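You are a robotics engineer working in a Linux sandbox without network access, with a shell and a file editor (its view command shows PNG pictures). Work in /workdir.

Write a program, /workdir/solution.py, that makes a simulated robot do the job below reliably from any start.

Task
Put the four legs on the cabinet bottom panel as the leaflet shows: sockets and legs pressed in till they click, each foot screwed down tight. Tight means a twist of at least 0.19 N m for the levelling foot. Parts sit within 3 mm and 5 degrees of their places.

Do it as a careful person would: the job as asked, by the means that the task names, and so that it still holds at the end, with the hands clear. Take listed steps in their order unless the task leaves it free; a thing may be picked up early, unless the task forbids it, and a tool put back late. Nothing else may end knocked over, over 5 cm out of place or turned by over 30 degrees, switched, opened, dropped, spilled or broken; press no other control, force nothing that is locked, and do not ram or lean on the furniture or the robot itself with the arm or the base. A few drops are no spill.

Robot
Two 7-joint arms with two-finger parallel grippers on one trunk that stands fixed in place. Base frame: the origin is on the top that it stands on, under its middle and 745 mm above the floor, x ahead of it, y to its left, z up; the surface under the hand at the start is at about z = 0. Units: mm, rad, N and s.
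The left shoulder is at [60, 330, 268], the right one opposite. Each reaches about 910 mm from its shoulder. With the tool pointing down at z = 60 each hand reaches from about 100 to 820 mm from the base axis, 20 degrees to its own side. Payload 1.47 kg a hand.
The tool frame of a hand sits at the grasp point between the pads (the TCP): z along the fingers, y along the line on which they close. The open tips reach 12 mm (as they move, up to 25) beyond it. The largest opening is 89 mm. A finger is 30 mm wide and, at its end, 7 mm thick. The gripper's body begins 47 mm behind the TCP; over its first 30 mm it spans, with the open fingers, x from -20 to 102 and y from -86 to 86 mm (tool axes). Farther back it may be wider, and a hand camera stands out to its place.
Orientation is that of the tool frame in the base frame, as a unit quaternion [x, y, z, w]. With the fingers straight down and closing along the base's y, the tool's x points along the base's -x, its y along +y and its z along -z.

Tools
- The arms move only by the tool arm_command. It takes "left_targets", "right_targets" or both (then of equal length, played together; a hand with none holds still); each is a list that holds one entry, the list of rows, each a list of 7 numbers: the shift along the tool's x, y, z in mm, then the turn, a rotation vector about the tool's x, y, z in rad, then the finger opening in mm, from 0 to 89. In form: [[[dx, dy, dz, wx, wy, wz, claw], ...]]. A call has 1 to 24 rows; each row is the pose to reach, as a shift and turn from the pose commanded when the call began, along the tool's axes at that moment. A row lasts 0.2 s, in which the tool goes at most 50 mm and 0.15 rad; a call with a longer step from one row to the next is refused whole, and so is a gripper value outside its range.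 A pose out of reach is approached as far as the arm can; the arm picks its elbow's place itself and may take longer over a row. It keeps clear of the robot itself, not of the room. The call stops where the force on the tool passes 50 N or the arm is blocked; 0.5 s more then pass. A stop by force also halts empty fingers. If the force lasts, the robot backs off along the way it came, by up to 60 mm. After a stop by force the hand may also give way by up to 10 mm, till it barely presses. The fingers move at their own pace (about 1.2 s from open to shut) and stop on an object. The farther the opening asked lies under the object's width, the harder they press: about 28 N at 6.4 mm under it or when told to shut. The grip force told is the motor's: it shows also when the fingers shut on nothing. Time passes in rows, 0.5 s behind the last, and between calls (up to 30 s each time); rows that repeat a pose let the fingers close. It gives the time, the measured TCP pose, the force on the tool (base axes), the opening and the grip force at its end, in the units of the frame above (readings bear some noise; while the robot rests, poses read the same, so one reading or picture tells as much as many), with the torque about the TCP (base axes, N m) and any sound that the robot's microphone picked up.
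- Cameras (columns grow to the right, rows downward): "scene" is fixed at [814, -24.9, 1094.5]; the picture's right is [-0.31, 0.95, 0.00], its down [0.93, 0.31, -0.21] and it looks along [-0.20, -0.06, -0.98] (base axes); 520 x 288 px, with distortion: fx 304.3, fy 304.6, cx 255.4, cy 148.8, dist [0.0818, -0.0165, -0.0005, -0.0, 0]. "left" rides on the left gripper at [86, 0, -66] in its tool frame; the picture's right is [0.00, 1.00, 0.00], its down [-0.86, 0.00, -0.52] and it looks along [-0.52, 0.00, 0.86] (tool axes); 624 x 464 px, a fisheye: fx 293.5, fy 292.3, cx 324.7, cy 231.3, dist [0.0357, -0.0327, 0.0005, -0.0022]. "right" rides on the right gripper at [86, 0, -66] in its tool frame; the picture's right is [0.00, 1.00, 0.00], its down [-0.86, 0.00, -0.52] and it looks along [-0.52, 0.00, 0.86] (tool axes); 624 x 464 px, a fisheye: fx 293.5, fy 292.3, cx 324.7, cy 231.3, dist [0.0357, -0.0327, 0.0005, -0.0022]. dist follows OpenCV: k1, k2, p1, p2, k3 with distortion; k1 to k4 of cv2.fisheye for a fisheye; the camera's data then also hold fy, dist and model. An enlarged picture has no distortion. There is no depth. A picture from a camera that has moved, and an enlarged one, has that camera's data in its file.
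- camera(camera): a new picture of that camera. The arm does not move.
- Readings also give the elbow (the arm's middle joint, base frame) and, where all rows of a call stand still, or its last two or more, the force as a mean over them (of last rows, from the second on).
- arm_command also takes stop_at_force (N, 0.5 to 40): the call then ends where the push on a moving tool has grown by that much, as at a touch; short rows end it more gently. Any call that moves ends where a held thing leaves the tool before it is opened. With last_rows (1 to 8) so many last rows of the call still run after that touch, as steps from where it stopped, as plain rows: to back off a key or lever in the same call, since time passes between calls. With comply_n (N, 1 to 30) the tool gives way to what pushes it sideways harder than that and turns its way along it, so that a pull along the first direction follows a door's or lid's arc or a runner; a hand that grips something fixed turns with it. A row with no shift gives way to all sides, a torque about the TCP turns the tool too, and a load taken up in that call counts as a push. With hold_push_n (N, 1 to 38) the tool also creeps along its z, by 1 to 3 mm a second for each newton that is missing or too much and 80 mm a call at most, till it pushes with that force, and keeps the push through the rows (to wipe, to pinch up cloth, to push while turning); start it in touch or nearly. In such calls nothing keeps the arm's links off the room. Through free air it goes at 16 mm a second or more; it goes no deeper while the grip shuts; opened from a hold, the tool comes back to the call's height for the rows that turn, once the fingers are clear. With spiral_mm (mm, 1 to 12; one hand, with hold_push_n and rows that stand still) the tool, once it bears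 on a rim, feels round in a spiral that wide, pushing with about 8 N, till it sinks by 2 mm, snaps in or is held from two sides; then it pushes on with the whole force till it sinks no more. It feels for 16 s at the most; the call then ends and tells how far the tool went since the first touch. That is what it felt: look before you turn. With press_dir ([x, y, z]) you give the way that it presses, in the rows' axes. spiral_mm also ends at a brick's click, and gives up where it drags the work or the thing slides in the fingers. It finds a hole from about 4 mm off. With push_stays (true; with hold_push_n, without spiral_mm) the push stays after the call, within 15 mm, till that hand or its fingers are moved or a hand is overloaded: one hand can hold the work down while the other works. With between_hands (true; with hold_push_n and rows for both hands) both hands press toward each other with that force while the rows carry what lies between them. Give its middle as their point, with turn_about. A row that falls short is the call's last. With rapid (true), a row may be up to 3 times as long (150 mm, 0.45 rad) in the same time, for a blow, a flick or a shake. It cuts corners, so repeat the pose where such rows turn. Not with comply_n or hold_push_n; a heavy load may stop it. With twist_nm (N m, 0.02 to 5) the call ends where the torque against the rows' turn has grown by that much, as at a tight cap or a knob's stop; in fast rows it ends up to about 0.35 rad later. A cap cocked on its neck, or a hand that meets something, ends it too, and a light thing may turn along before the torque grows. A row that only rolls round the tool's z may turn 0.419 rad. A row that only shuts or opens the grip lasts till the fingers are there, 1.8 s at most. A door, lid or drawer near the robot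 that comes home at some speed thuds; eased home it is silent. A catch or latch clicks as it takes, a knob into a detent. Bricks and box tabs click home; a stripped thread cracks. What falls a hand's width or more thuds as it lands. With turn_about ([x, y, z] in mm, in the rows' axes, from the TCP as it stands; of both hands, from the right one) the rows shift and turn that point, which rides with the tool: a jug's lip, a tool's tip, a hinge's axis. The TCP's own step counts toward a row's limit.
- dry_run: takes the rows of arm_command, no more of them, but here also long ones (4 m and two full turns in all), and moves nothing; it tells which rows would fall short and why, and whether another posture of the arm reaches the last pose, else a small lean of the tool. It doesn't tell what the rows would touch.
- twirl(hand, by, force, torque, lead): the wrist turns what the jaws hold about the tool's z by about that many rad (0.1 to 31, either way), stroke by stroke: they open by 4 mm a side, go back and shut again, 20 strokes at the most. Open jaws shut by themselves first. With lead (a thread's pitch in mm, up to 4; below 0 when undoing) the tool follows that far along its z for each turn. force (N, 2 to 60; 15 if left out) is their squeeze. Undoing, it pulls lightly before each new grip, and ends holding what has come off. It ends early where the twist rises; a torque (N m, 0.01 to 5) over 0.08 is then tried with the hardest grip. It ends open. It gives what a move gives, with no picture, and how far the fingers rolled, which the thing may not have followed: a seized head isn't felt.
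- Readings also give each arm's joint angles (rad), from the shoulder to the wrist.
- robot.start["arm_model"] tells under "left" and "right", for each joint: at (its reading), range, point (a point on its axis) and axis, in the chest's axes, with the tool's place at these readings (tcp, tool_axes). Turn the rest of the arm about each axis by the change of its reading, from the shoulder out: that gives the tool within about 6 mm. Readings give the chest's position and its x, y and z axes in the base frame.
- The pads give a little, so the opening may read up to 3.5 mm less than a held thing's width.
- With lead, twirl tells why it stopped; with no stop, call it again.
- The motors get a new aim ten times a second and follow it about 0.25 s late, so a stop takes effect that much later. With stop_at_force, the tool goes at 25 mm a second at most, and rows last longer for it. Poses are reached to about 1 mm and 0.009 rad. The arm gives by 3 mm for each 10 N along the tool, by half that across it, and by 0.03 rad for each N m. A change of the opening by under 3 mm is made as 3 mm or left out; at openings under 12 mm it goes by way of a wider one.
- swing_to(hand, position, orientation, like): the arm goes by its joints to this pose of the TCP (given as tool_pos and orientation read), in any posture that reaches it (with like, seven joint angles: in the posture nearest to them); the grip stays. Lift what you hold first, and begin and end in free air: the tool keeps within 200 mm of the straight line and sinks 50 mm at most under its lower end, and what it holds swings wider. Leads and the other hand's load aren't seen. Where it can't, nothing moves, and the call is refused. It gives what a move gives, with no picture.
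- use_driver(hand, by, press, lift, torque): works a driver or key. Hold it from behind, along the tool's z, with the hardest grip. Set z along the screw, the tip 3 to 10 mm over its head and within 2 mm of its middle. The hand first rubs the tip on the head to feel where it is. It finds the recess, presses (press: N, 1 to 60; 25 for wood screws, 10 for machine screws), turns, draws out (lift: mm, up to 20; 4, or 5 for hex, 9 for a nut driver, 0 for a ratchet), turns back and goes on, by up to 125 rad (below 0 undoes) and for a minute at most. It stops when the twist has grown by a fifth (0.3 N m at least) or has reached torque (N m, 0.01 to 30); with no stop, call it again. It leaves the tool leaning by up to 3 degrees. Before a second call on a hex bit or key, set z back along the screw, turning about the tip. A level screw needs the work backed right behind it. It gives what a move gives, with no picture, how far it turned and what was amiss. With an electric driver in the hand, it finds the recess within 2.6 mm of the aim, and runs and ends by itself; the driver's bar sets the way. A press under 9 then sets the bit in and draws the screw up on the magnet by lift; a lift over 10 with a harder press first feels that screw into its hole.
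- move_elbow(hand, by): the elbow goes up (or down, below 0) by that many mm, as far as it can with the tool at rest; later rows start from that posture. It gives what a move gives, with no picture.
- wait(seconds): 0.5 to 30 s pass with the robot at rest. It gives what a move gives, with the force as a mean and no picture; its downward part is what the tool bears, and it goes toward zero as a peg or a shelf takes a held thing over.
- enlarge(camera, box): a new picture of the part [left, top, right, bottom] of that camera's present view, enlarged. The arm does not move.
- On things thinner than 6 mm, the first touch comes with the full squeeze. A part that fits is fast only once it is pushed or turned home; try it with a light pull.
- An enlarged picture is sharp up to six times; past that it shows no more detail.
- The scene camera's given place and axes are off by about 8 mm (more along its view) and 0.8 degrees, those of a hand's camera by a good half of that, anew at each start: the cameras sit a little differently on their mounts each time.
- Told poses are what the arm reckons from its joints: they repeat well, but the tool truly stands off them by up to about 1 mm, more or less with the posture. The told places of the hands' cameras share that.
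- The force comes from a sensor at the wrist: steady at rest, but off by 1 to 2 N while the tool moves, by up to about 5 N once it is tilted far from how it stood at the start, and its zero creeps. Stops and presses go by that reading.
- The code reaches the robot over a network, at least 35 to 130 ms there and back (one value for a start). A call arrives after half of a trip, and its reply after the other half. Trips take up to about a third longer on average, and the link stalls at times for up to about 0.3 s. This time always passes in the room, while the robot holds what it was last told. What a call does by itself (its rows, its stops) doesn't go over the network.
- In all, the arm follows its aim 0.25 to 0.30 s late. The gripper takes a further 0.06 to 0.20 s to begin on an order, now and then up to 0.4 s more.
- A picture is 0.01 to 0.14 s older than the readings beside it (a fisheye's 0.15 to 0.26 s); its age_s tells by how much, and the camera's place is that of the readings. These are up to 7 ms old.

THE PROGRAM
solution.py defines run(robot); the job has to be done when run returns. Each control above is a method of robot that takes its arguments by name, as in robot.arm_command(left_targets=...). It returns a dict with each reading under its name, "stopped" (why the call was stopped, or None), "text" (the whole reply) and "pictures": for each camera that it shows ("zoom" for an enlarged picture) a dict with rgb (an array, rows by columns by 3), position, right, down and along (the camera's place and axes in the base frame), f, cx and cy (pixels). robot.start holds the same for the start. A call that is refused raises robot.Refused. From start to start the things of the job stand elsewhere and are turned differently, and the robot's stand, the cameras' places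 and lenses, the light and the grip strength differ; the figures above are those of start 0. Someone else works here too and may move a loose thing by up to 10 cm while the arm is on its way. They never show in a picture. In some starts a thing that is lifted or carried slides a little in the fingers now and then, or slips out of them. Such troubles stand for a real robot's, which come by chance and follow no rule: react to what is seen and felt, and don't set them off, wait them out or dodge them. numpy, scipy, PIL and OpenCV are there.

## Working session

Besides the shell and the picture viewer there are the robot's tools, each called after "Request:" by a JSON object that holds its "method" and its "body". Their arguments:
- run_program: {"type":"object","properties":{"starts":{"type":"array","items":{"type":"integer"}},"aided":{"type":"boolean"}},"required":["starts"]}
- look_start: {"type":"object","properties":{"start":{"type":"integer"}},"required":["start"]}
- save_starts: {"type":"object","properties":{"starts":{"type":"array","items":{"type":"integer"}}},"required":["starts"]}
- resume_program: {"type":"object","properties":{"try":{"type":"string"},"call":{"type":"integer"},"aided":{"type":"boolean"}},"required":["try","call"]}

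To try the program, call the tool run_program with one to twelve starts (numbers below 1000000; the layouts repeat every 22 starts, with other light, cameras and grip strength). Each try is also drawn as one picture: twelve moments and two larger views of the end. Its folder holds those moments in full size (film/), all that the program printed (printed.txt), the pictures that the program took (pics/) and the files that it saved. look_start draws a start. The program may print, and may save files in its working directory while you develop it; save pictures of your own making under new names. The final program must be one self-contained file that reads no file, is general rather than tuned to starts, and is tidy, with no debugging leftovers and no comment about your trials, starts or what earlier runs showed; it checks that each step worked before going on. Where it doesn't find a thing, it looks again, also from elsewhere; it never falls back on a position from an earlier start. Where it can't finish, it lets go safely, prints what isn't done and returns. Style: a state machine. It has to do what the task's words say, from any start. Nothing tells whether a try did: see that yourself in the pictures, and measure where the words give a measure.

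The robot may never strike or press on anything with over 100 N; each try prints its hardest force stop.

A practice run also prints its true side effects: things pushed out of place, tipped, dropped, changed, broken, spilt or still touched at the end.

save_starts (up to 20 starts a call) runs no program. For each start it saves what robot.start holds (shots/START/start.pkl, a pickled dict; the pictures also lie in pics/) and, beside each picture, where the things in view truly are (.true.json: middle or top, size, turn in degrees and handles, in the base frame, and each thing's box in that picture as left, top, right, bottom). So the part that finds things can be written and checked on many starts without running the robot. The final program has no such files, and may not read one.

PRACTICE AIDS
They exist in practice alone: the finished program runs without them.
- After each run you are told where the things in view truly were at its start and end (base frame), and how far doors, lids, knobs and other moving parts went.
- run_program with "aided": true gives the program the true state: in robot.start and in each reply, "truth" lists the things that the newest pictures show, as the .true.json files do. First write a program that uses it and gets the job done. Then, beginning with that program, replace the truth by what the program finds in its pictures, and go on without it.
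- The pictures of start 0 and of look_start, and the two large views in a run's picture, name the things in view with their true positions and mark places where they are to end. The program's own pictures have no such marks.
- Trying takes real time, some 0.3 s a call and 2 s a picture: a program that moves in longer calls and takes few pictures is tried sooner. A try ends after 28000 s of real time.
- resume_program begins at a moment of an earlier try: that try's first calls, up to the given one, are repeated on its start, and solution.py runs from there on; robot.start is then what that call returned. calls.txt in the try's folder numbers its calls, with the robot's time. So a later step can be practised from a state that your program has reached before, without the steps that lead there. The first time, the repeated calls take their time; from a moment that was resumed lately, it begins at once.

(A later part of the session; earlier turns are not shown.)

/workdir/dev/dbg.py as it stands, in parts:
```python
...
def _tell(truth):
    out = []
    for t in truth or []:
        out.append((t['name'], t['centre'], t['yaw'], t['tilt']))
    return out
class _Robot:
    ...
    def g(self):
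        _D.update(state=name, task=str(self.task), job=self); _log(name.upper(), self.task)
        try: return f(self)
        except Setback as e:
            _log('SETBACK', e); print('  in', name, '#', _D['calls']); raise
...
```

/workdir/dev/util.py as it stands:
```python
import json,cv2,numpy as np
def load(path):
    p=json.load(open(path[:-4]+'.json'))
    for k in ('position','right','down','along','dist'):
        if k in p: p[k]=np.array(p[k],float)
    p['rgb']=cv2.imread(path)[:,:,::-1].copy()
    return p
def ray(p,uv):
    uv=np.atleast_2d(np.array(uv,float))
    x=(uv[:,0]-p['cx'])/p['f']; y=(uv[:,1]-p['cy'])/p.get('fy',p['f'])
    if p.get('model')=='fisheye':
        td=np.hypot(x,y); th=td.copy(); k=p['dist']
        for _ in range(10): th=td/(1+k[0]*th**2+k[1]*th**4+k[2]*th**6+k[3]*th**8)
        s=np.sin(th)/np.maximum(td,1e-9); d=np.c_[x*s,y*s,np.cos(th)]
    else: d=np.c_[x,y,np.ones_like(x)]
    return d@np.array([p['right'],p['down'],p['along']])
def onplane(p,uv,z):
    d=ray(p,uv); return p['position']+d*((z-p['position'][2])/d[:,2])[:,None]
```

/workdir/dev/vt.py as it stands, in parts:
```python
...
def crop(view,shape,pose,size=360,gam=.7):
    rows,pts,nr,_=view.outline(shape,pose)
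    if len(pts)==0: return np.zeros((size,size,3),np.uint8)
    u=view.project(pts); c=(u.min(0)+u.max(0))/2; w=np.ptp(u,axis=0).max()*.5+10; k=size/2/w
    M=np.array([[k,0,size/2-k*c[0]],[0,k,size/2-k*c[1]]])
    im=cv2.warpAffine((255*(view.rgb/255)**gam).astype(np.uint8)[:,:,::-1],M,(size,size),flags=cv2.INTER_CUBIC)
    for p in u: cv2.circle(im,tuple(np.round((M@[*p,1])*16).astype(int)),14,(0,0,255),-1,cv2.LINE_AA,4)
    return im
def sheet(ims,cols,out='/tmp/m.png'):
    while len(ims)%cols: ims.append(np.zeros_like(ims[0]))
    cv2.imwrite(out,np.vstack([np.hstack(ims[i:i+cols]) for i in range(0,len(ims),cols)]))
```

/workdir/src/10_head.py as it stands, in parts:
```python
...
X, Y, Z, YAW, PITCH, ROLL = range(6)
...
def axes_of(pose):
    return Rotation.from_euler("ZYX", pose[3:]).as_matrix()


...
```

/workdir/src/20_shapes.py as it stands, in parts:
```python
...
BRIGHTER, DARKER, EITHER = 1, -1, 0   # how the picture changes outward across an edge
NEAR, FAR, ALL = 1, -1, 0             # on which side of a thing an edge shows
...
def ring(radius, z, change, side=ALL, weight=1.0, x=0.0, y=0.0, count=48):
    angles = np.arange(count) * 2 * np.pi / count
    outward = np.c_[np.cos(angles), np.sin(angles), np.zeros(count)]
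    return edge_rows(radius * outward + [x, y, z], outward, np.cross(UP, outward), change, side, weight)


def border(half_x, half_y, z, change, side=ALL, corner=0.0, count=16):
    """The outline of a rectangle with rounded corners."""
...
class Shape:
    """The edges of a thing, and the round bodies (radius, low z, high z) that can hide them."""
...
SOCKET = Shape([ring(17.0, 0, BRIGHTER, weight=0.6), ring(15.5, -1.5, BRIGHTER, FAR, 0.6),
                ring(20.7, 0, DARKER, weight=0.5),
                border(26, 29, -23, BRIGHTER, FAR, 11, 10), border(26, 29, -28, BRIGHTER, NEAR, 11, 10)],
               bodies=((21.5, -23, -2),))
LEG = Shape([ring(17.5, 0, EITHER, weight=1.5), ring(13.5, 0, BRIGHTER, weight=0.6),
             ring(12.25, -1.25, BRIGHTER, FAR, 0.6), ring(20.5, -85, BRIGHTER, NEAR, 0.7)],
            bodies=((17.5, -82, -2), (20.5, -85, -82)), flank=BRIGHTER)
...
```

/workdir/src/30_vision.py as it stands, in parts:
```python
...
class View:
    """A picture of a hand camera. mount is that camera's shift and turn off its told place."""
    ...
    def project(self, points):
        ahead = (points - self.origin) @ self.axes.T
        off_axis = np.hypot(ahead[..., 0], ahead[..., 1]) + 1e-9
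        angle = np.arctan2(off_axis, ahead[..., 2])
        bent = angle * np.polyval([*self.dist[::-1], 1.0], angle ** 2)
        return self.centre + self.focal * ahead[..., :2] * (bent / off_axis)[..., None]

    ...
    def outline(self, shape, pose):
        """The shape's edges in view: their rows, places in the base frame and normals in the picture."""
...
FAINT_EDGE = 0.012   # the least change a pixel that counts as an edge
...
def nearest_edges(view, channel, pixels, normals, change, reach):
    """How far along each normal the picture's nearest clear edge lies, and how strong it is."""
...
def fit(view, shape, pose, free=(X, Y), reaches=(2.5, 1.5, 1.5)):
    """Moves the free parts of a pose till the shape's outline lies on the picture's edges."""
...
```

View /workdir/runs/032_start25/film.png

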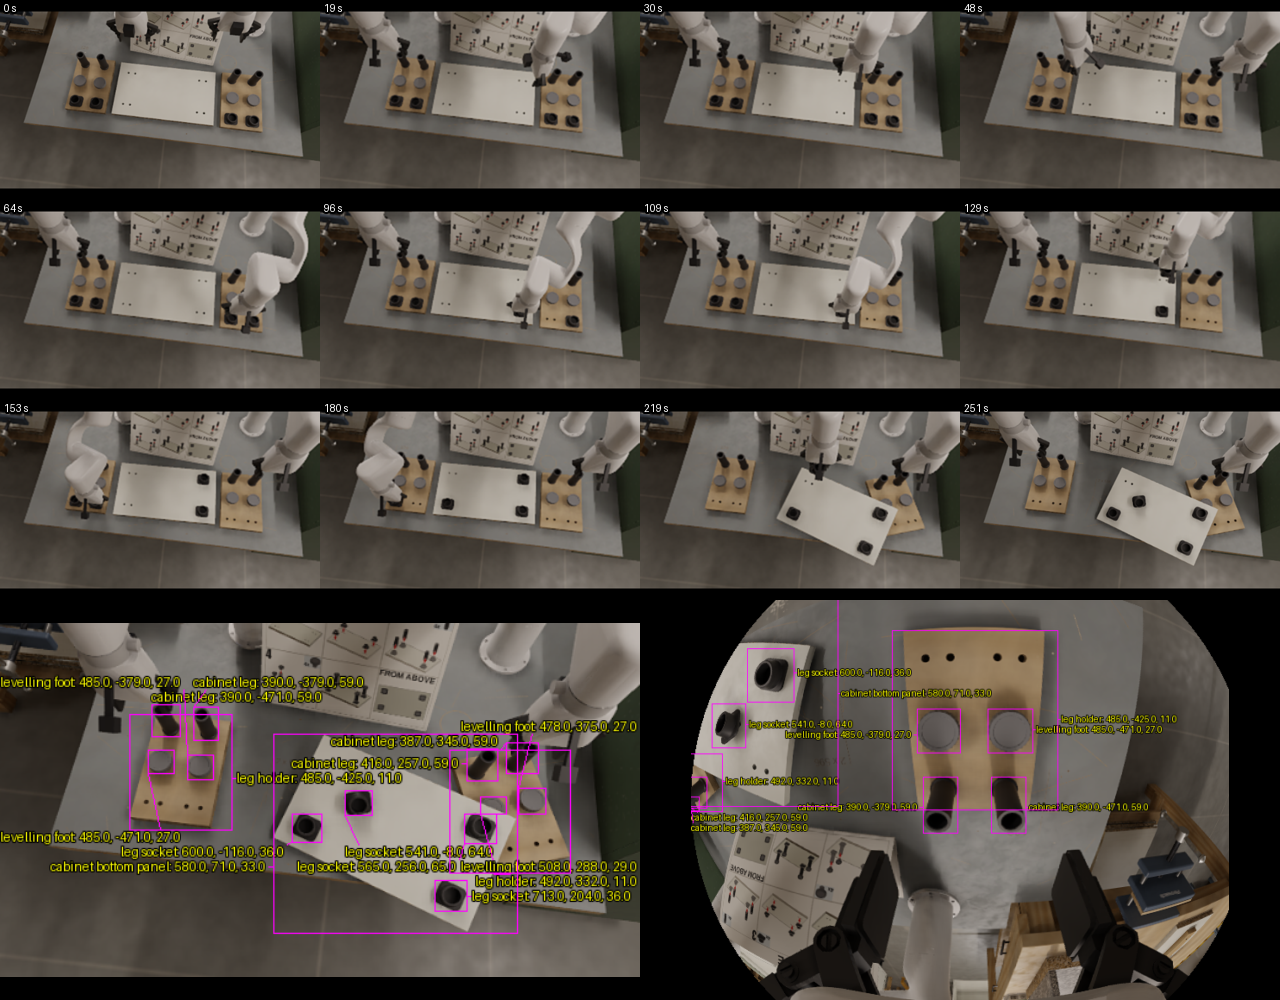

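```bash
cd /workdir; for s in 22 23 24 25; do echo == $s; grep -A3 "^PRESS" runs/032_start$s/log.txt | grep -v "^--" | sed 's/stopped in row/STOP/; s/: the force on the tool changed.*//' | cut -c1-250; done; sed -n '/#146/,/#157/p' runs/032_start25/log.txt | cut -c1-250
```

```text
== 22
PRESS_SOCKET the far left socket
  #70 81.3 l n11 [-0.04  0.08 20.4   0.    0.    0.    0.  ] {'stop_at_force': 4} -> [565.1, 95.4, 57.4] tilt[2 4] F[0.6, -0.8, -1.0] T[-0.02, -0.04, 0.0] g42.9 j7 0.48 STOP 8 (left hand)
  #71 98.5 l n8 [0. 0. 0. 0. 0. 0. 0.] {'hold_push_n': 30, 'spiral_mm': 3} -> [564.5, 97.8, 52.4] tilt[2 0] F[-5.7, 0.2, 9.5] T[0.0, 0.12, -0.28] g42.9 j7 0.49  
SETBACK it didn't click
PRESS_SOCKET the far left socket
  #78 105.6 l n10 [ 0.12  0.16 19.5   0.    0.    0.    0.  ] {'stop_at_force': 4} -> [563.7, 100.4, 57.7] tilt[-4  8] F[0.9, -0.6, -1.2] T[-0.01, -0.04, 0.16] g42.9 j7 0.48 STOP 8 (left hand)
  #79 109.1 l n8 [0. 0. 0. 0. 0. 0. 0.] {'hold_push_n': 30, 'spiral_mm': 3} -> [563.5, 99.9, 47.3] tilt[-16   8] F[-2.0, 0.7, 0.6] T[0.02, -0.12, 0.17] g42.9 j7 0.47 STOP 8 (left hand): it sank and bears again, or is held from two sides; the commande
  #80 110.9 l n2 [ 0.   0.   0.   0.   0.   0.  62.8]  -> [563.5, 99.9, 47.2] tilt[-16   8] F[-0.2, -0.1, 0.2] T[0.02, -0.03, -0.01] g62.8 j7 0.47  
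PRESS_SOCKET the near left socket
  #102 134.9 l n10 [-0.    0.04 19.3   0.    0.    0.    0.  ] {'stop_at_force': 4} -> [402.7, 99.0, 57.6] tilt[0 2] F[0.1, -0.7, -1.3] T[0.0, -0.02, 0.0] g42.9 j7 0.64 STOP 7 (left hand)
  #103 152.1 l n8 [0. 0. 0. 0. 0. 0. 0.] {'hold_push_n': 30, 'spiral_mm': 3} -> [400.8, 100.4, 52.5] tilt[ 0 12] F[-4.1, 5.2, 9.8] T[0.15, 0.12, 0.27] g42.9 j7 0.65  
SETBACK it didn't click
PRESS_SOCKET the near left socket
  #111 160.2 l n10 [ 0.08  0.08 19.7   0.    0.    0.    0.  ] {'stop_at_force': 4} -> [398.6, 99.2, 56.9] tilt[-2  4] F[0.9, -0.3, -1.3] T[0.02, -0.06, -0.1] g42.9 j7 0.65 STOP 8 (left hand)
  #112 164.6 l n8 [0. 0. 0. 0. 0. 0. 0.] {'hold_push_n': 30, 'spiral_mm': 3} -> [397.8, 99.4, 46.8] tilt[-8  4] F[-1.6, 1.2, 1.0] T[-0.24, -0.03, -0.08] g42.9 j7 0.65 STOP 8 (left hand): it sank and bears again, or is held from two sides; the command
  #113 166.0 l n2 [ 0.   0.   0.   0.   0.   0.  62.8]  -> [397.8, 99.4, 46.7] tilt[-8  4] F[0.0, -0.1, 0.2] T[0.0, 0.0, 0.0] g62.8 j7 0.65  
PRESS_SOCKET the far right socket
  #137 192.9 r n11 [-0.    0.04 20.2   0.    0.    0.    0.  ] {'stop_at_force': 4} -> [563.1, -237.7, 57.5] tilt[2 2] F[1.2, 0.8, -1.1] T[-0.08, 0.05, 0.05] g42.9 j7 -0.03 STOP 8 (right hand)
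  #138 196.4 r n8 [0. 0. 0. 0. 0. 0. 0.] {'hold_push_n': 30, 'spiral_mm': 3} -> [563.1, -237.5, 47.4] tilt[-10   0] F[-1.6, -0.8, 1.2] T[0.12, -0.03, 0.07] g42.9 j7 -0.03 STOP 8 (right hand): it sank and bears again, or is held from two sides; the co
  #139 198.0 r n2 [ 0.   0.   0.   0.   0.   0.  62.8]  -> [563.0, -237.5, 47.4] tilt[-10   0] F[-0.1, 0.3, 0.6] T[-0.05, -0.03, 0.01] g62.8 j7 -0.03  
PRESS_SOCKET the near right socket
  #159 220.2 r n11 [ 0.   -0.04 20.3   0.    0.    0.    0.  ] {'stop_at_force': 4} -> [402.9, -240.9, 59.9] tilt[ 0 -2] F[-0.2, 0.3, 0.2] T[-0.04, -0.04, 0.0] g42.9 j7 0.28 STOP 6 (right hand)
  #160 224.4 r n8 [0. 0. 0. 0. 0. 0. 0.] {'hold_push_n': 30, 'spiral_mm': 3} -> [402.9, -240.3, 47.3] tilt[-2  0] F[-0.8, 0.8, 1.6] T[0.19, -0.07, 0.07] g42.9 j7 0.24 STOP 8 (right hand): it sank and bears again, or is held from two sides; the comman
  #161 225.8 r n2 [ 0.   0.   0.   0.   0.   0.  62.8]  -> [402.9, -240.3, 47.2] tilt[-2  0] F[0.3, 0.2, 0.5] T[-0.03, 0.04, -0.01] g62.8 j7 0.24  
PRESS_LEG the far left leg
  #182 251.7 l n15 [-0.06  0.12 29.1   0.    0.    0.    0.  ] {'stop_at_force': 4} -> [557.7, 102.6, 121.5] tilt[2 2] F[0.2, -0.3, 0.3] T[-0.06, -0.05, 0.0] g34.7 j7 0.48 STOP 15 (left hand)
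  #183 254.4 l n10 [0. 0. 0. 0. 0. 0. 0.] {'hold_push_n': 23} -> [558.5, 102.3, 119.9] tilt[6 4] F[-10.2, 3.9, 22.3] T[0.15, 0.24, 0.03] g34.7 j7 0.48  HEARD snap
  #184 256.7 l n2 [ 0.   0.   0.   0.   0.   0.  54.7]  -> [557.6, 102.2, 120.2] tilt[6 2] F[0.0, -0.1, 0.3] T[-0.01, 0.01, 0.0] g55.0 j7 0.48  
PRESS_LEG the near left leg
  #205 282.0 l n15 [-0.17 -0.06 29.1   0.    0.    0.    0.  ] {'stop_at_force': 4} -> [397.9, 99.6, 121.4] tilt[ 6 -2] F[-0.3, 0.2, 0.5] T[-0.01, 0.03, 0.0] g34.7 j7 0.58 STOP 15 (left hand)
  #206 284.6 l n10 [0. 0. 0. 0. 0. 0. 0.] {'hold_push_n': 23} -> [398.4, 99.4, 120.1] tilt[6 2] F[-10.6, 5.5, 23.1] T[0.18, 0.21, 0.05] g34.7 j7 0.59  HEARD snap
  #207 286.9 l n2 [ 0.   0.   0.   0.   0.   0.  54.7]  -> [397.5, 100.0, 120.4] tilt[ 8 -2] F[0.0, -0.1, 0.1] T[-0.01, 0.01, 0.01] g55.0 j7 0.59  
PRESS_LEG the far right leg
  #229 314.1 r n15 [ 0.   0.  28.9  0.   0.   0.   0. ] {'stop_at_force': 4} -> [562.1, -237.7, 121.4] tilt[-2  0] F[0.1, 0.0, 1.4] T[-0.02, 0.03, -0.01] g34.7 j7 0.07 STOP 15 (right hand)
  #230 316.8 r n10 [0. 0. 0. 0. 0. 0. 0.] {'hold_push_n': 23} -> [563.2, -238.0, 120.2] tilt[4 2] F[-10.8, -2.7, 22.4] T[-0.11, 0.2, -0.02] g34.7 j7 0.07  HEARD snap
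  #231 319.2 r n2 [ 0.   0.   0.   0.   0.   0.  54.7]  -> [563.1, -238.0, 120.2] tilt[2 2] F[0.0, 0.1, 0.6] T[-0.02, -0.01, 0.0] g55.0 j7 0.07  
== 23
PRESS_SOCKET the far left socket
  #67 76.9 l n11 [-0.17  0.12 20.7   0.    0.    0.    0.  ] {'stop_at_force': 4} -> [564.3, -4.9, 59.4] tilt[8 6] F[-0.3, -0.1, 0.0] T[-0.04, 0.02, 0.04] g42.7 j7 0.61 STOP 6 (left hand)
  #68 81.0 l n8 [0. 0. 0. 0. 0. 0. 0.] {'hold_push_n': 30, 'spiral_mm': 3} -> [564.5, -5.2, 46.5] tilt[0 2] F[-1.6, 0.9, 1.2] T[-0.06, 0.01, -0.06] g42.7 j7 0.60 STOP 8 (left hand): it sank and bears again, or is held from two sides; the commanded po
  #69 82.3 l n2 [ 0.   0.   0.   0.   0.   0.  62.8]  -> [564.5, -5.2, 46.4] tilt[0 2] F[0.0, 0.3, 0.3] T[-0.02, 0.01, -0.01] g62.6 j7 0.60  
PRESS_SOCKET the near left socket
  #89 103.8 l n11 [ 0.   0.  20.2  0.   0.   0.   0. ] {'stop_at_force': 4} -> [404.1, -5.4, 58.6] tilt[0 2] F[0.0, 0.0, 0.1] T[-0.02, 0.01, 0.08] g42.7 j7 0.83 STOP 8 (left hand)
  #90 108.4 l n8 [0. 0. 0. 0. 0. 0. 0.] {'hold_push_n': 30, 'spiral_mm': 3} -> [403.7, -5.1, 46.3] tilt[-2  2] F[-1.4, 1.5, 0.6] T[-0.25, -0.01, 0.0] g42.7 j7 0.84 STOP 8 (left hand): it sank and bears again, or is held from two sides; the commanded 
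  #91 109.8 l n2 [ 0.   0.   0.   0.   0.   0.  62.8]  -> [403.7, -5.1, 46.2] tilt[-2  2] F[0.0, 0.2, -0.2] T[-0.03, -0.02, 0.0] g62.6 j7 0.84  
PRESS_SOCKET the far right socket
  #113 133.5 r n10 [ 0.16 -0.12 19.7   0.    0.    0.    0.  ] {'stop_at_force': 4} -> [564.2, -344.1, 57.7] tilt[-8 -6] F[0.0, 0.0, -0.5] T[-0.02, -0.01, 0.01] g42.7 j7 -0.10 STOP 7 (right hand)
  #114 137.5 r n8 [0. 0. 0. 0. 0. 0. 0.] {'hold_push_n': 30, 'spiral_mm': 3} -> [563.6, -344.5, 46.6] tilt[-4  0] F[-3.0, -0.6, 0.8] T[0.02, -0.02, 0.05] g42.7 j7 -0.11 STOP 8 (right hand): it sank and bears again, or is held from two sides; the comm
  #115 138.9 r n2 [ 0.   0.   0.   0.   0.   0.  62.8]  -> [564.4, -344.0, 46.4] tilt[-4  0] F[0.0, 0.3, 0.0] T[-0.04, 0.0, 0.01] g62.6 j7 -0.11  
PRESS_SOCKET the near right socket
  #136 161.4 r n11 [-0.04 -0.08 20.3   0.    0.    0.    0.  ] {'stop_at_force': 4} -> [403.9, -344.5, 58.2] tilt[ 2 -4] F[0.6, -0.1, -0.5] T[0.08, 0.03, 0.09] g42.7 j7 -0.03 STOP 7 (right hand)
  #137 164.8 r n8 [0. 0. 0. 0. 0. 0. 0.] {'hold_push_n': 30, 'spiral_mm': 3} -> [403.8, -344.6, 46.7] tilt[-2  0] F[-1.9, -0.5, 1.7] T[-0.12, -0.06, -0.03] g42.7 j7 -0.04 STOP 8 (right hand): it sank and bears again, or is held from two sides; the co
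  #138 166.2 r n2 [ 0.   0.   0.   0.   0.   0.  62.8]  -> [403.8, -344.6, 46.6] tilt[-2  0] F[-0.1, -0.3, 0.3] T[0.03, -0.01, 0.0] g62.6 j7 -0.04  
PRESS_LEG the far left leg
  #159 191.6 l n15 [ 0.06  0.06 28.8   0.    0.    0.    0.  ] {'stop_at_force': 4} -> [563.8, -5.2, 121.4] tilt[-2  2] F[0.2, 0.5, 0.5] T[-0.04, 0.06, 0.0] g34.6 j7 0.65 STOP 15 (left hand)
  #160 194.2 l n10 [0. 0. 0. 0. 0. 0. 0.] {'hold_push_n': 23} -> [564.7, -5.1, 120.3] tilt[0 4] F[-9.7, 7.4, 23.4] T[0.25, 0.35, 0.01] g34.6 j7 0.65  HEARD snap
  #161 196.4 l n2 [ 0.   0.   0.   0.   0.   0.  54.7]  -> [563.8, -4.9, 120.4] tilt[2 0] F[0.5, 0.4, 0.2] T[-0.07, 0.08, 0.0] g54.9 j7 0.65  
PRESS_LEG the near left leg
  #180 219.3 l n15 [-0.    0.23 28.6   0.    0.    0.    0.  ] {'stop_at_force': 4} -> [404.5, -4.7, 121.3] tilt[-2  8] F[0.1, 0.5, 0.7] T[-0.04, 0.11, -0.01] g34.6 j7 0.84 STOP 15 (left hand)
  #181 221.9 l n10 [0. 0. 0. 0. 0. 0. 0.] {'hold_push_n': 23} -> [405.0, -4.8, 120.0] tilt[2 6] F[-8.2, 8.9, 23.0] T[0.25, 0.36, 0.02] g34.6 j7 0.84  HEARD snap
  #182 224.1 l n2 [ 0.   0.   0.   0.   0.   0.  54.7]  -> [404.5, -4.6, 119.9] tilt[4 4] F[0.6, 0.5, 0.2] T[-0.07, 0.1, -0.01] g54.9 j7 0.84  
PRESS_LEG the far right leg
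  #206 251.9 r n15 [ 0.17  0.   28.7   0.    0.    0.    0.  ] {'stop_at_force': 4} -> [563.4, -344.6, 121.5] tilt[-6  0] F[0.3, 0.1, 0.8] T[-0.03, 0.0, 0.0] g34.6 j7 -0.06 STOP 15 (right hand)
  #207 254.5 r n10 [0. 0. 0. 0. 0. 0. 0.] {'hold_push_n': 23} -> [563.8, -344.6, 120.0] tilt[-2  0] F[-10.2, 0.8, 23.4] T[0.03, 0.28, 0.0] g34.6 j7 -0.06  HEARD snap
  #208 256.7 r n2 [ 0.   0.   0.   0.   0.   0.  54.7]  -> [563.3, -344.5, 120.0] tilt[2 0] F[0.1, 0.2, 0.1] T[-0.02, 0.01, -0.01] g54.9 j7 -0.06  
== 24
PRESS_SOCKET the far left socket
  #73 84.7 l n10 [ 0.    0.04 19.5   0.    0.    0.    0.  ] {'stop_at_force': 4} -> [566.1, 94.9, 58.1] tilt[0 0] F[0.5, -0.5, -1.7] T[-0.03, -0.05, -0.01] g42.8 j7 0.46 STOP 8 (left hand)
  #74 101.9 l n8 [0. 0. 0. 0. 0. 0. 0.] {'hold_push_n': 30, 'spiral_mm': 3} -> [565.6, 97.0, 52.3] tilt[ 4 -2] F[-2.6, -2.3, 5.5] T[0.1, 0.01, 0.25] g42.8 j7 0.39  
SETBACK it didn't click
PRESS_SOCKET the far left socket
  #80 107.7 l n10 [-0.08 -0.04 19.5   0.    0.    0.    0.  ] {'stop_at_force': 4} -> [563.6, 99.4, 58.6] tilt[ 4 -2] F[-1.2, 0.0, 3.1] T[-0.05, 0.14, -0.24] g42.8 j7 0.46 STOP 7 (left hand)
  #81 114.8 l n8 [0. 0. 0. 0. 0. 0. 0.] {'hold_push_n': 30, 'spiral_mm': 3} -> [562.5, 99.0, 47.4] tilt[-2 -2] F[-0.3, 0.4, 0.2] T[-0.06, -0.09, -0.06] g42.8 j7 0.42 STOP 8 (left hand): it sank and bears again, or is held from two sides; the commande
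  #82 116.2 l n2 [ 0.   0.   0.   0.   0.   0.  62.8]  -> [562.6, 99.0, 47.6] tilt[-4 -6] F[-0.2, 0.1, 0.0] T[-0.01, -0.02, 0.01] g62.9 j7 0.41  
PRESS_SOCKET the near left socket
  #102 138.5 l n11 [-0.08 -0.04 20.2   0.    0.    0.    0.  ] {'stop_at_force': 4} -> [402.4, 98.5, 59.0] tilt[ 2 -2] F[-0.9, -1.2, -0.3] T[-0.07, 0.0, -0.05] g42.8 j7 0.65 STOP 8 (left hand)
  #103 142.5 l n8 [0. 0. 0. 0. 0. 0. 0.] {'hold_push_n': 30, 'spiral_mm': 3} -> [402.3, 97.1, 47.3] tilt[0 4] F[-0.7, -0.4, 0.9] T[0.1, -0.05, 0.02] g42.8 j7 0.67 STOP 8 (left hand): it sank and bears again, or is held from two sides; the commanded p
  #104 143.9 l n2 [ 0.   0.   0.   0.   0.   0.  62.8]  -> [402.3, 97.1, 47.3] tilt[0 4] F[-0.2, 0.0, 0.1] T[0.0, -0.03, 0.0] g62.9 j7 0.67  
PRESS_SOCKET the far right socket
  #126 168.0 r n10 [ 0.08 -0.04 19.9   0.    0.    0.    0.  ] {'stop_at_force': 4} -> [565.0, -240.3, 57.6] tilt[-2 -2] F[0.5, 0.2, -1.6] T[-0.01, -0.07, 0.04] g42.8 j7 -0.15 STOP 7 (right hand)
  #127 185.3 r n8 [0. 0. 0. 0. 0. 0. 0.] {'hold_push_n': 30, 'spiral_mm': 3} -> [564.9, -242.6, 52.6] tilt[-2  6] F[-1.4, 6.3, 4.3] T[0.11, 0.02, 0.46] g42.8 j7 -0.17  
SETBACK it didn't click
PRESS_SOCKET the far right socket
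  #133 191.2 r n11 [ 0.   0.  20.2  0.   0.   0.   0. ] {'stop_at_force': 4} -> [561.4, -248.3, 58.2] tilt[0 0] F[0.8, 0.2, -0.9] T[-0.03, -0.11, 0.19] g42.8 j7 -0.14 STOP 8 (right hand)
  #134 196.8 r n8 [0. 0. 0. 0. 0. 0. 0.] {'hold_push_n': 30, 'spiral_mm': 3} -> [561.3, -248.6, 47.0] tilt[-20  -2] F[-2.0, 0.1, 1.1] T[-0.2, -0.12, 0.0] g42.8 j7 -0.15 STOP 8 (right hand): it sank and bears again, or is held from two sides; the comm
  #135 198.3 r n2 [ 0.   0.   0.   0.   0.   0.  62.8]  -> [561.4, -248.6, 46.9] tilt[-20  -2] F[-0.1, 0.0, 0.3] T[0.0, -0.01, 0.0] g62.9 j7 -0.15  
PRESS_SOCKET the near right socket
  #157 221.9 r n10 [ 0.16  0.04 19.7   0.    0.    0.    0.  ] {'stop_at_force': 4} -> [400.0, -247.1, 57.6] tilt[-8  0] F[0.2, 0.4, -1.3] T[-0.07, -0.02, -0.03] g42.8 j7 0.30 STOP 7 (right hand)
  #158 239.1 r n8 [0. 0. 0. 0. 0. 0. 0.] {'hold_push_n': 30, 'spiral_mm': 3} -> [395.8, -248.3, 51.1] tilt[-8 -2] F[-4.5, -0.5, 6.6] T[-0.16, 0.11, 0.17] g42.8 j7 0.30  
SETBACK it didn't click
PRESS_SOCKET the near right socket
  #176 258.1 r n11 [-0.04  0.08 20.4   0.    0.    0.    0.  ] {'stop_at_force': 4} -> [466.7, -222.1, 66.7] tilt[2 4] F[-0.3, 0.3, 0.8] T[-0.05, -0.02, -0.01] g42.8 j7 0.10 STOP 3 (right hand)
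  #177 275.3 r n8 [0. 0. 0. 0. 0. 0. 0.] {'hold_push_n': 30, 'spiral_mm': 3} -> [470.6, -220.6, 64.1] tilt[4 6] F[0.9, -1.0, 7.7] T[-0.03, -0.13, -0.1] g42.8 j7 0.05  
SETBACK it didn't click
PRESS_SOCKET the near right socket
  #183 280.4 r n11 [ 0.08  0.04 20.3   0.    0.    0.    0.  ] {'stop_at_force': 4} -> [466.3, -222.9, 65.5] tilt[-4  2] F[-0.3, 0.1, 0.1] T[0.01, 0.0, -0.01] g42.8 j7 0.09 STOP 3 (right hand)
  #184 297.6 r n8 [0. 0. 0. 0. 0. 0. 0.] {'hold_push_n': 30, 'spiral_mm': 3} -> [466.2, -220.3, 64.0] tilt[-4 10] F[0.2, -0.8, 8.5] T[0.06, 0.03, 0.0] g42.8 j7 0.07  
SETBACK it didn't click
== 25
PRESS_SOCKET the far left socket
  #67 78.8 l n10 [-0.04 -0.08 19.8   0.    0.    0.    0.  ] {'stop_at_force': 4} -> [565.0, 94.7, 57.1] tilt[ 2 -4] F[0.6, -0.2, -0.5] T[-0.01, 0.03, 0.01] g42.9 j7 0.43 STOP 7 (left hand)
  #68 96.0 l n8 [0. 0. 0. 0. 0. 0. 0.] {'hold_push_n': 30, 'spiral_mm': 3} -> [562.6, 92.1, 50.6] tilt[  2 -20] F[-4.1, -6.2, 6.7] T[-0.12, 0.14, -0.42] g42.9 j7 0.43  
SETBACK it didn't click
PRESS_SOCKET the far left socket
  #77 104.7 l n10 [-0.04 -0.12 19.4   0.    0.    0.    0.  ] {'stop_at_force': 4} -> [561.8, 100.0, 57.2] tilt[ 2 -6] F[0.0, 0.1, 0.0] T[0.02, -0.01, -0.1] g42.9 j7 0.44 STOP 7 (left hand)
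  #78 109.2 l n8 [0. 0. 0. 0. 0. 0. 0.] {'hold_push_n': 30, 'spiral_mm': 3} -> [561.3, 100.2, 47.1] tilt[-8  0] F[-2.2, 0.8, 1.0] T[0.12, -0.19, 0.04] g42.9 j7 0.44 STOP 8 (left hand): it sank and bears again, or is held from two sides; the commanded
  #79 110.6 l n2 [ 0.   0.   0.   0.   0.   0.  62.8]  -> [561.6, 100.1, 47.4] tilt[-12  -2] F[0.1, -0.1, -0.1] T[0.03, 0.01, 0.01] g62.7 j7 0.43  
PRESS_SOCKET the near left socket
  #99 132.6 l n11 [ 0.12  0.04 20.1   0.    0.    0.    0.  ] {'stop_at_force': 4} -> [400.6, 97.7, 57.6] tilt[-6  2] F[0.0, -0.7, -0.8] T[0.02, 0.0, 0.13] g42.9 j7 0.64 STOP 8 (left hand)
  #100 136.6 l n8 [0. 0. 0. 0. 0. 0. 0.] {'hold_push_n': 30, 'spiral_mm': 3} -> [399.9, 97.4, 47.0] tilt[-8  2] F[-2.2, 0.6, 1.0] T[-0.11, -0.02, -0.03] g42.9 j7 0.64 STOP 8 (left hand): it sank and bears again, or is held from two sides; the command
  #101 138.1 l n2 [ 0.   0.   0.   0.   0.   0.  62.8]  -> [400.8, 97.7, 47.0] tilt[-8  2] F[0.3, -0.2, -0.1] T[0.03, 0.03, 0.01] g62.7 j7 0.64  
PRESS_SOCKET the far right socket
  #123 162.2 r n11 [ 0.   -0.04 20.5   0.    0.    0.    0.  ] {'stop_at_force': 4} -> [565.2, -239.9, 58.2] tilt[ 0 -2] F[0.6, -0.1, -0.7] T[-0.01, 0.01, 0.03] g42.9 j7 -0.05 STOP 7 (right hand)
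  #124 166.4 r n8 [0. 0. 0. 0. 0. 0. 0.] {'hold_push_n': 30, 'spiral_mm': 3} -> [565.4, -240.4, 46.2] tilt[-10   0] F[-2.3, -0.3, 1.5] T[-0.08, -0.06, 0.02] g42.9 j7 -0.06 STOP 8 (right hand): it sank and bears again, or is held from two sides; the c
  #125 167.8 r n2 [ 0.   0.   0.   0.   0.   0.  62.8]  -> [566.2, -240.3, 46.1] tilt[-10   0] F[0.4, 0.0, 0.0] T[-0.01, 0.05, 0.0] g62.7 j7 -0.06  
PRESS_SOCKET the near right socket
  #145 189.5 r n11 [ 0.04  0.   20.1   0.    0.    0.    0.  ] {'stop_at_force': 4} -> [404.9, -242.5, 57.9] tilt[-2  0] F[1.0, 0.3, -1.5] T[0.0, 0.03, -0.04] g42.9 j7 0.26 STOP 8 (right hand)
  #146 206.7 r n8 [0. 0. 0. 0. 0. 0. 0.] {'hold_push_n': 30, 'spiral_mm': 3} -> [403.2, -243.5, 50.5] tilt[8 4] F[3.5, -1.0, 6.4] T[0.02, -0.03, 0.14] g42.9 j7 0.26  
SETBACK it didn't click
  #146 206.7 r n8 [0. 0. 0. 0. 0. 0. 0.] {'hold_push_n': 30, 'spiral_mm': 3} -> [403.2, -243.5, 50.5] tilt[8 4] F[3.5, -1.0, 6.4] T[0.02, -0.03, 0.14] g42.9 j7 0.26  
SETBACK it didn't click
RECOVER the near right socket
  #147 208.2 r n4 [  0.64  -0.32 -79.5    0.     0.     0.     0.  ]  -> [399.3, -243.8, 125.3] tilt[ -2 -10] F[0.4, -0.3, -10.0] T[-0.38, 0.09, -0.04] g42.9 j7 0.37  
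AIM the near right socket
  #148 209.2 r n2 [ 4.93 -0.56 -4.72  0.01  0.    0.01  0.  ]  -> [403.9, -243.6, 130.3] tilt[-4  6] F[-0.7, -2.3, -9.1] T[-0.49, 0.12, -0.05] g43.2 j7 0.34  
  #149 look 41 right [('leg socket', [404.0, -243.0, 108.0], 91.0, 2)]
     locate ['HOLE_PAIR'] [ 410.34 -237.58   18.  ] [1.3 0.  0. ] moved [6.1  5.59 0.  ] share 0.15
  #150 211.1 r n5 [  -0.68   -1.02 -169.7     0.      0.      0.      0.  ]  -> [403.1, -243.8, 299.9] tilt[-4  8] F[0.7, 0.4, -10.8] T[-0.37, 0.16, 0.06] g45.4 j7 0.38  
  #151 212.7 r n5 [  82.78 -109.56    0.45   -0.01    0.      0.01    0.  ]  -> [486.0, -133.7, 299.1] tilt[-2  4] F[-1.4, -2.8, -7.4] T[-0.37, 0.15, 0.1] g45.1 j7 0.44  
  #152 look 42 right [('leg socket', [484.0, -136.0, 269.0], 91.0, 23)]
     boards [(array([242.92, 165.7 ,  21.56,   0.01]), 0.4), (array([414.89, 162.98,  25.74,  -0.59]), 0.35), (array([ 509.01, -119.51,   32.79,    0.12]), 0.33)]
  #153 215.3 r n4 [-0.64 89.88 -1.26  0.    0.    0.    0.  ]  -> [484.7, -223.8, 302.7] tilt[0 6] F[-0.1, 0.0, -9.5] T[-0.12, 0.09, 0.16] g44.8 j7 0.29  
  #154 look 43 right [('leg socket', [483.0, -226.0, 271.0], 91.0, 24)]
     boards [(array([ 498.45, -203.36,   20.35,    0.14]), 0.33), (array([258.47,  78.18,  22.35,   0.02]), 0.21), (array([473.76, -67.46,  13.47,   0.17]), 0.12)]
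  #155 218.9 r n6 [  -0.84 -190.19    3.84   -0.01    0.     -0.01    0.  ]  -> [486.2, -34.1, 299.2] tilt[6 4] F[0.4, 0.0, -0.1] T[-0.01, 0.06, 0.0] g42.2 j7 0.59  HEARD thud
  #156 look 44 right [('leg socket', [484.0, -36.0, 263.0], 82.0, 20)]
     boards [(array([527.43, -53.44,  42.64,  -0.34]), 0.37), (array([554.61,  65.67,  15.27,  -0.34]), 0.37), (array([561.12, 195.28,  30.86,   0.12]), 0.25)]
SETBACK a board isn't to be seen
RECOVER the near right socket
AIM the near right socket
  #157 222.2 r n8 [-81.47 210.08 127.87   0.    -0.01   0.     0.  ]  -> [404.2, -244.2, 172.0] tilt[-4 -4] F[0.5, 0.1, -0.2] T[-0.01, 0.07, 0.0] g42.2 j7 0.37  
```

```bash
cd /workdir; sed -i "s/out.append((t\['name'\], t\['centre'\], t\['yaw'\], t\['tilt'\]))/if 'centre' in t: out.append((t['name'], t['centre'], t.get('yaw'), t.get('tilt')))/" dev/dbg.py
cat >> dev/vt.py <<'E'
import os
def views(run):
    M=pickle.load(open(f'/workdir/runs/{run}/views.pkl','rb'))
    fs=sorted([f for f in glob.glob(f'/workdir/runs/{run}/pics/*.png') if not os.path.basename(f).startswith('000') and 'scene' not in f and 'zoom' not in f],key=lambda f:int(os.path.basename(f).split('_')[0]))
    fs=fs[len(fs)-len(M):] if len(fs)>len(M)+1 else fs
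    for m,f in zip(M,fs): m['file']=f; m['run']=run
    return M
def view_of(m):
    p=dict(m['pic']); p['rgb']=cv2.imread(m['file'])[:,:,::-1]
    return View(p,m['mount'],m['gap'])
E
cat > /tmp/t4.py <<'E'
exec(open('/workdir/dev/vt.py').read())
runs=[f'032_start{s}' for s in (22,23,24,25)]
M=[m for r in runs for m in views(r)]
print(len(M),[ (m['n'],m['state'],os.path.basename(m['file'])) for m in M[12:22]])
def cases(kind):
    out=[]
    for m in M:
        if kind in m['task'] and m['state']=='grip' and m['gap']>70: out.append((m,m['part']))
    return out
# per-ring measured offsets (mm) near/side/far, from grip views
for kind,shape in (('socket',SOCKET),('leg',LEG)):
    print(kind)
    acc={}
    for m,pose in cases(kind):
        v=view_of(m); pose=fit(v,shape,pose).pose
        for i,part in enumerate(shape.parts):
            s=Shape([part],bodies=shape.bodies)
            rows,pts,nr,_=v.outline(s,pose)
            if len(rows)<5: continue
            px=v.project(pts); off,st=nearest_edges(v,'light',px,nr,rows[:,9],4)
            sc=np.sum((v.project(pts+rows[:,3:6]@axes_of(pose).T)-px)*nr,1)
            ang=np.degrees(np.abs(np.arctan2(rows[:,4],rows[:,3])))
            for lo,hi in ((0,25),(25,65),(65,115),(115,155),(155,181)):
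                k=(ang>=lo)&(ang<hi)&(st>FAINT_EDGE)
                if k.any(): acc.setdefault((i,lo),[]).append(np.median((off/sc)[k]))
    for k in sorted(acc): print(k,len(acc[k]),np.round(np.median(acc[k]),2),np.round(np.std(acc[k]),2))
ims=[]
for kind,shape in (('socket',SOCKET),('leg',LEG)):
    for m,pose in cases(kind)[::4][:3]:
        v=view_of(m); ims.append(crop(v,shape,fit(v,shape,pose).pose,600,.5))
sheet(ims,3)
E
python3 /tmp/t4.py
```

```text
229 [(12, 'calibrate', '055_right.png'), (13, 'calibrate', '058_right.png'), (14, 'find', '063_left.png'), (15, 'find', '067_left.png'), (16, 'grip', '072_left.png'), (17, 'grip', '074_left.png'), (18, 'aim', '080_left.png'), (19, 'aim', '082_left.png'), (20, 'aim', '088_left.png'), (21, 'aim', '091_left.png')]
socket
(0, 0) 16 0.64 0.09
(0, 25) 16 0.37 0.11
(0, 65) 16 0.34 0.21
(0, 115) 16 0.17 0.24
(0, 155) 16 0.12 0.29
(1, 65) 16 0.87 0.14
(1, 115) 16 0.91 0.21
(1, 155) 16 0.93 0.78
(2, 0) 16 0.18 0.08
(2, 25) 16 0.09 0.08
(2, 65) 16 -0.37 0.13
(2, 115) 15 -0.16 1.42
(2, 155) 16 -0.19 0.88
(3, 65) 16 -0.03 0.11
(3, 115) 16 -0.74 0.43
(4, 0) 16 -0.02 0.06
(4, 25) 16 -0.4 0.09
leg
(0, 0) 6 0.09 0.03
(0, 25) 6 0.09 0.03
(0, 65) 6 -0.03 0.17
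(0, 115) 6 -0.02 0.3
(0, 155) 6 -0.03 0.35
(1, 0) 6 -0.17 0.11
(1, 25) 6 -0.37 0.14
(1, 65) 6 -0.22 0.14
(1, 115) 6 -0.05 0.35
(1, 155) 6 -0.19 0.45
(2, 65) 6 0.04 0.11
(2, 115) 6 0.25 0.78
(2, 155) 6 2.78 1.07
(3, 0) 6 0.07 0.49
(3, 25) 6 0.0 0.34
(3, 65) 6 -0.13 0.23
```

View /tmp/m.png

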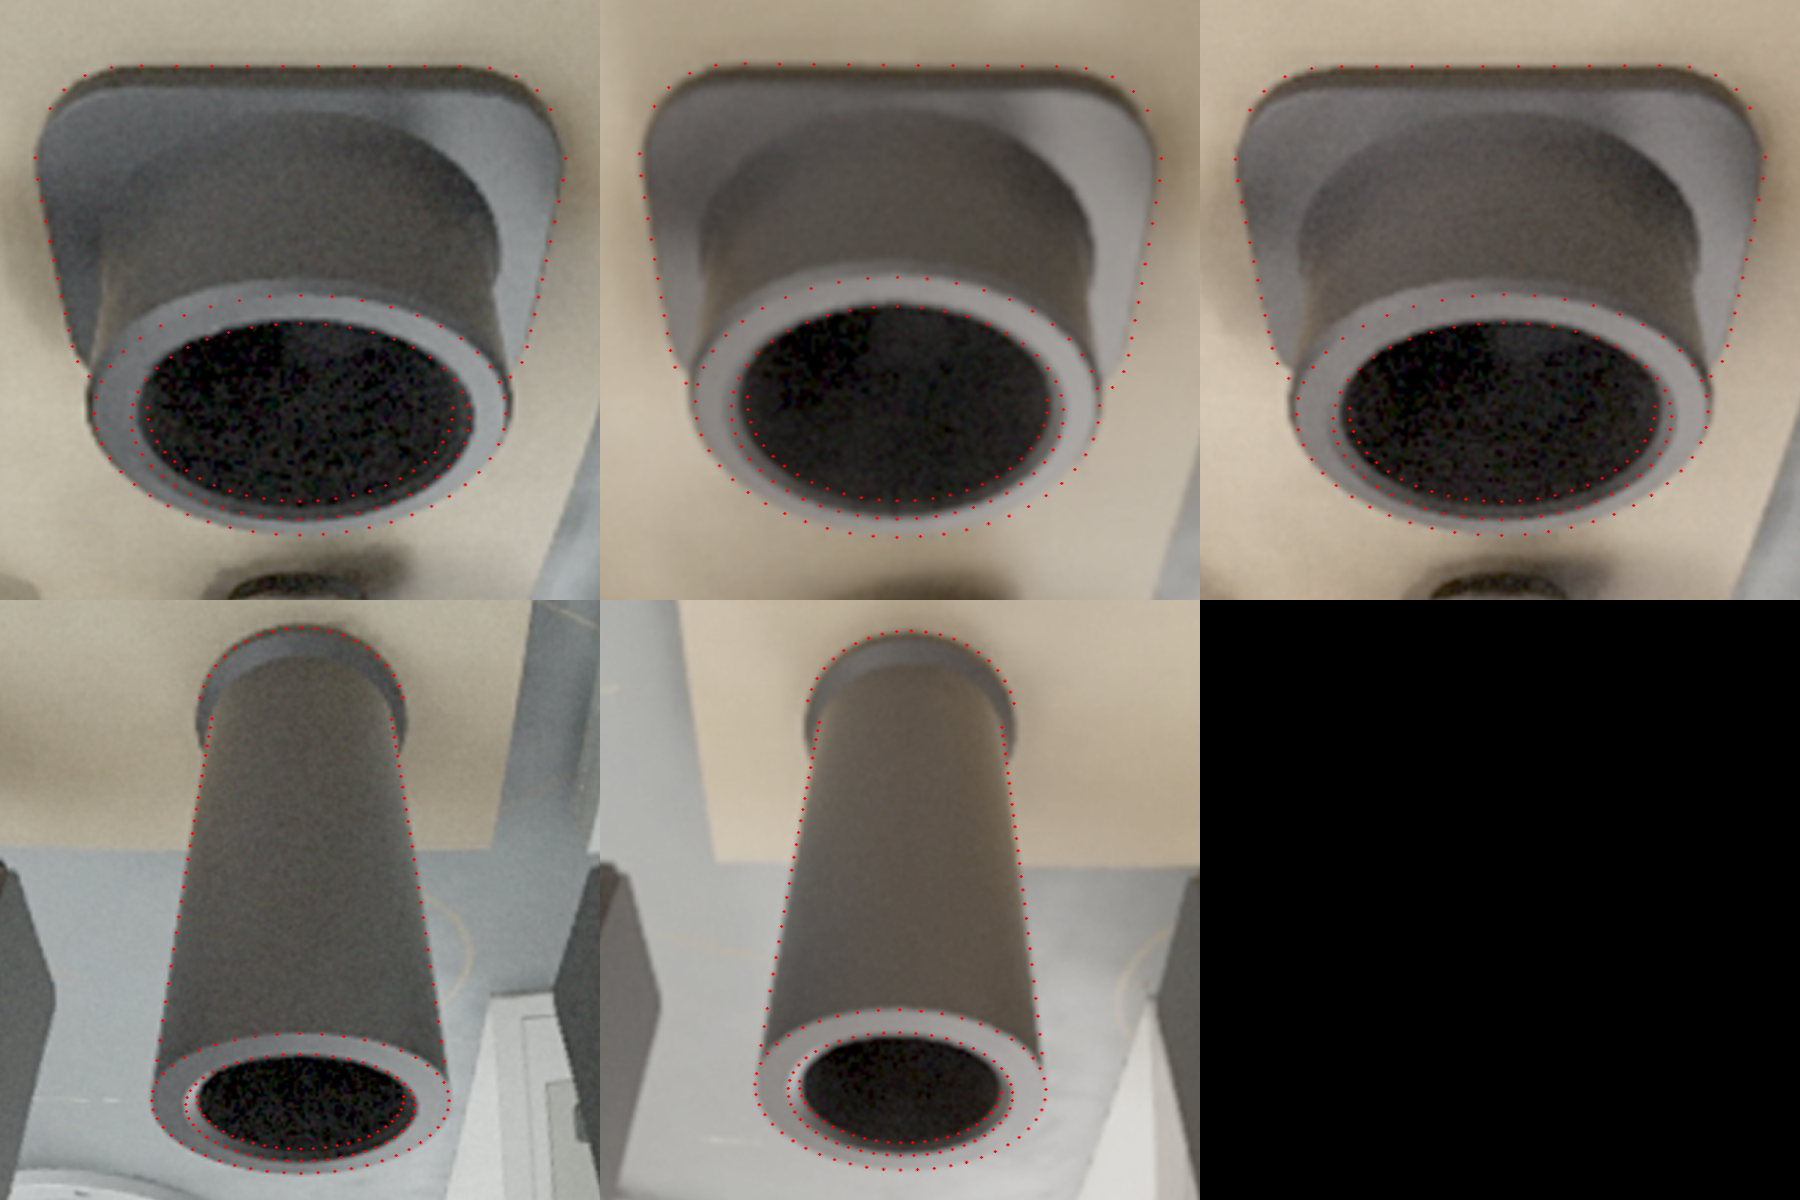

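```bash
cd /workdir; cat > dev/tune.py <<'E'
exec(open('/workdir/dev/vt.py').read())
def tune(make,p0,groups,yaw=False,iters=(3,2,1.5,1.5)):
    """groups: list of (pose,[views]); make(p)->Shape"""
    p=np.array(p0,float); poses=[g[0].copy() for g in groups]
    for reach in iters:
        obs=[]
        for gi,(_,vs) in enumerate(groups):
            sh=make(p); allrows=np.vstack(sh.parts); idx=allrows.copy(); idx[:,11]=np.arange(len(idx))+10
            s2=Shape([idx],bodies=sh.bodies,flank=sh.flank)
            for v in vs:
                rows,pts,nr,_=v.outline(s2,poses[gi]); px=v.project(pts)
                off,st=nearest_edges(v,'light',px,nr,rows[:,9],reach)
                obs.append((gi,v,rows,nr,px+nr*off[:,None],np.clip(st/(3*FAINT_EDGE)-.2,0,1)))
        n=len(p)
        def res(x):
            allrows=np.vstack(make(x[:n]).parts); out=[(x[:n]-p0)*.3]
            for gi,v,rows,nr,found,w in obs:
                pose=poses[gi].copy(); pose[:2]=x[n+3*gi:n+3*gi+2]
                if yaw: pose[YAW]=x[n+3*gi+2]/50
                P=rows[:,:3].copy(); k=rows[:,11]>=10; P[k]=allrows[(rows[k,11]-10).astype(int),:3]
                out.append(np.sum((v.project(pose[:3]+P@axes_of(pose).T)-found)*nr,1)*np.sqrt(w))
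            return np.concatenate(out)
        x=least_squares(res,np.r_[p,np.concatenate([[q[0],q[1],q[YAW]*50] for q in poses])],loss='cauchy',f_scale=.25*reach,max_nfev=12).x
        p=x[:n]
        for gi,q in enumerate(poses):
            q[:2]=x[n+3*gi:n+3*gi+2]
            if yaw: q[YAW]=x[n+3*gi+2]/50
        print(reach,p,np.median(np.abs(res(x))))
    return p,poses
def groups_of(M,kind):
    G=[]
    for i,m in enumerate(M):
        if kind in m['task'] and m['state']=='grip' and m['gap']>70 and M[i-1]['state']=='find': G.append((m['part'].copy(),[view_of(M[i-1]),view_of(m)]))
    return G
E
cat > /tmp/t5.py <<'E'
exec(open('/workdir/dev/tune.py').read())
M=[m for s in (22,23,24,25) for m in views(f'032_start{s}')]
def mk(p):
    return Shape([ring(p[0],p[1],BRIGHTER),ring(p[2],p[3],BRIGHTER,FAR),ring(p[4],p[5],DARKER,NEAR),ring(p[6],p[7],EITHER,FAR),
       border(p[8],p[9],p[10],BRIGHTER,FAR,p[11],10),border(p[12],p[13],p[14],BRIGHTER,NEAR,p[11],10)],bodies=((21.5,-23,-2),))
G=groups_of(M,'socket')[::2]
p,poses=tune(mk,[17.4,0,16.2,-1.3,20.7,0,21,-.3,26,29,-23,12,26,29,-28],G,True)
ims=[crop(v,mk(p),q,450,.5) for (g,q) in list(zip(G,poses))[::2] for v in g[1]]
def mk2(p):
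    return Shape([ring(p[0],p[1],EITHER),ring(p[2],p[3],BRIGHTER),ring(p[4],p[5],BRIGHTER,FAR),ring(p[6],p[7],BRIGHTER,NEAR)],bodies=((17.4, -82, -2), (20.4, -85, -82)), flank=BRIGHTER)
G=groups_of(M,'leg')
p,poses=tune(mk2,[17.5,0,13.3,0,12.25,-1.25,20.5,-85],G)
ims+=[crop(v,mk2(p),q,450,.5) for (g,q) in list(zip(G,poses))[::3] for v in g[1]]
sheet(ims,4)
E
time python3 /tmp/t5.py
```

```text
3 [ 17.28   0.12  16.34  -1.13  20.52  -0.09  20.89  -0.22  25.67  28.87 -22.78  12.95  25.56  29.5  -28.21] 0.3684949004850447
2 [ 17.32   0.16  16.3   -1.14  20.51  -0.05  20.95  -0.25  25.85  28.88 -22.83  13.13  25.46  29.59 -28.29] 0.33819945810139906
1.5 [ 17.33   0.23  16.27  -1.06  20.48   0.01  21.09  -0.34  25.86  28.87 -22.8   13.1   25.33  29.59 -28.36] 0.3032309468844603
1.5 [ 17.33   0.26  16.27  -1.03  20.47   0.03  21.27  -0.51  25.85  28.87 -22.77  13.08  25.3   29.58 -28.35] 0.29497517436214926
3 [ 17.44   0.3   13.17   0.49  12.17  -0.7   20.23 -84.99] 0.34475124346515146
2 [ 17.42   0.31  13.18   0.5   12.16  -0.7   20.22 -84.96] 0.32016328770274494
1.5 [ 17.4    0.32  13.17   0.53  12.12  -0.7   20.22 -84.86] 0.2692213776852683
1.5 [ 17.4    0.33  13.17   0.54  12.12  -0.69  20.22 -84.84] 0.2656003081460572
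real	0m6.772s
user	0m11.089s
sys	0m0.196s
```

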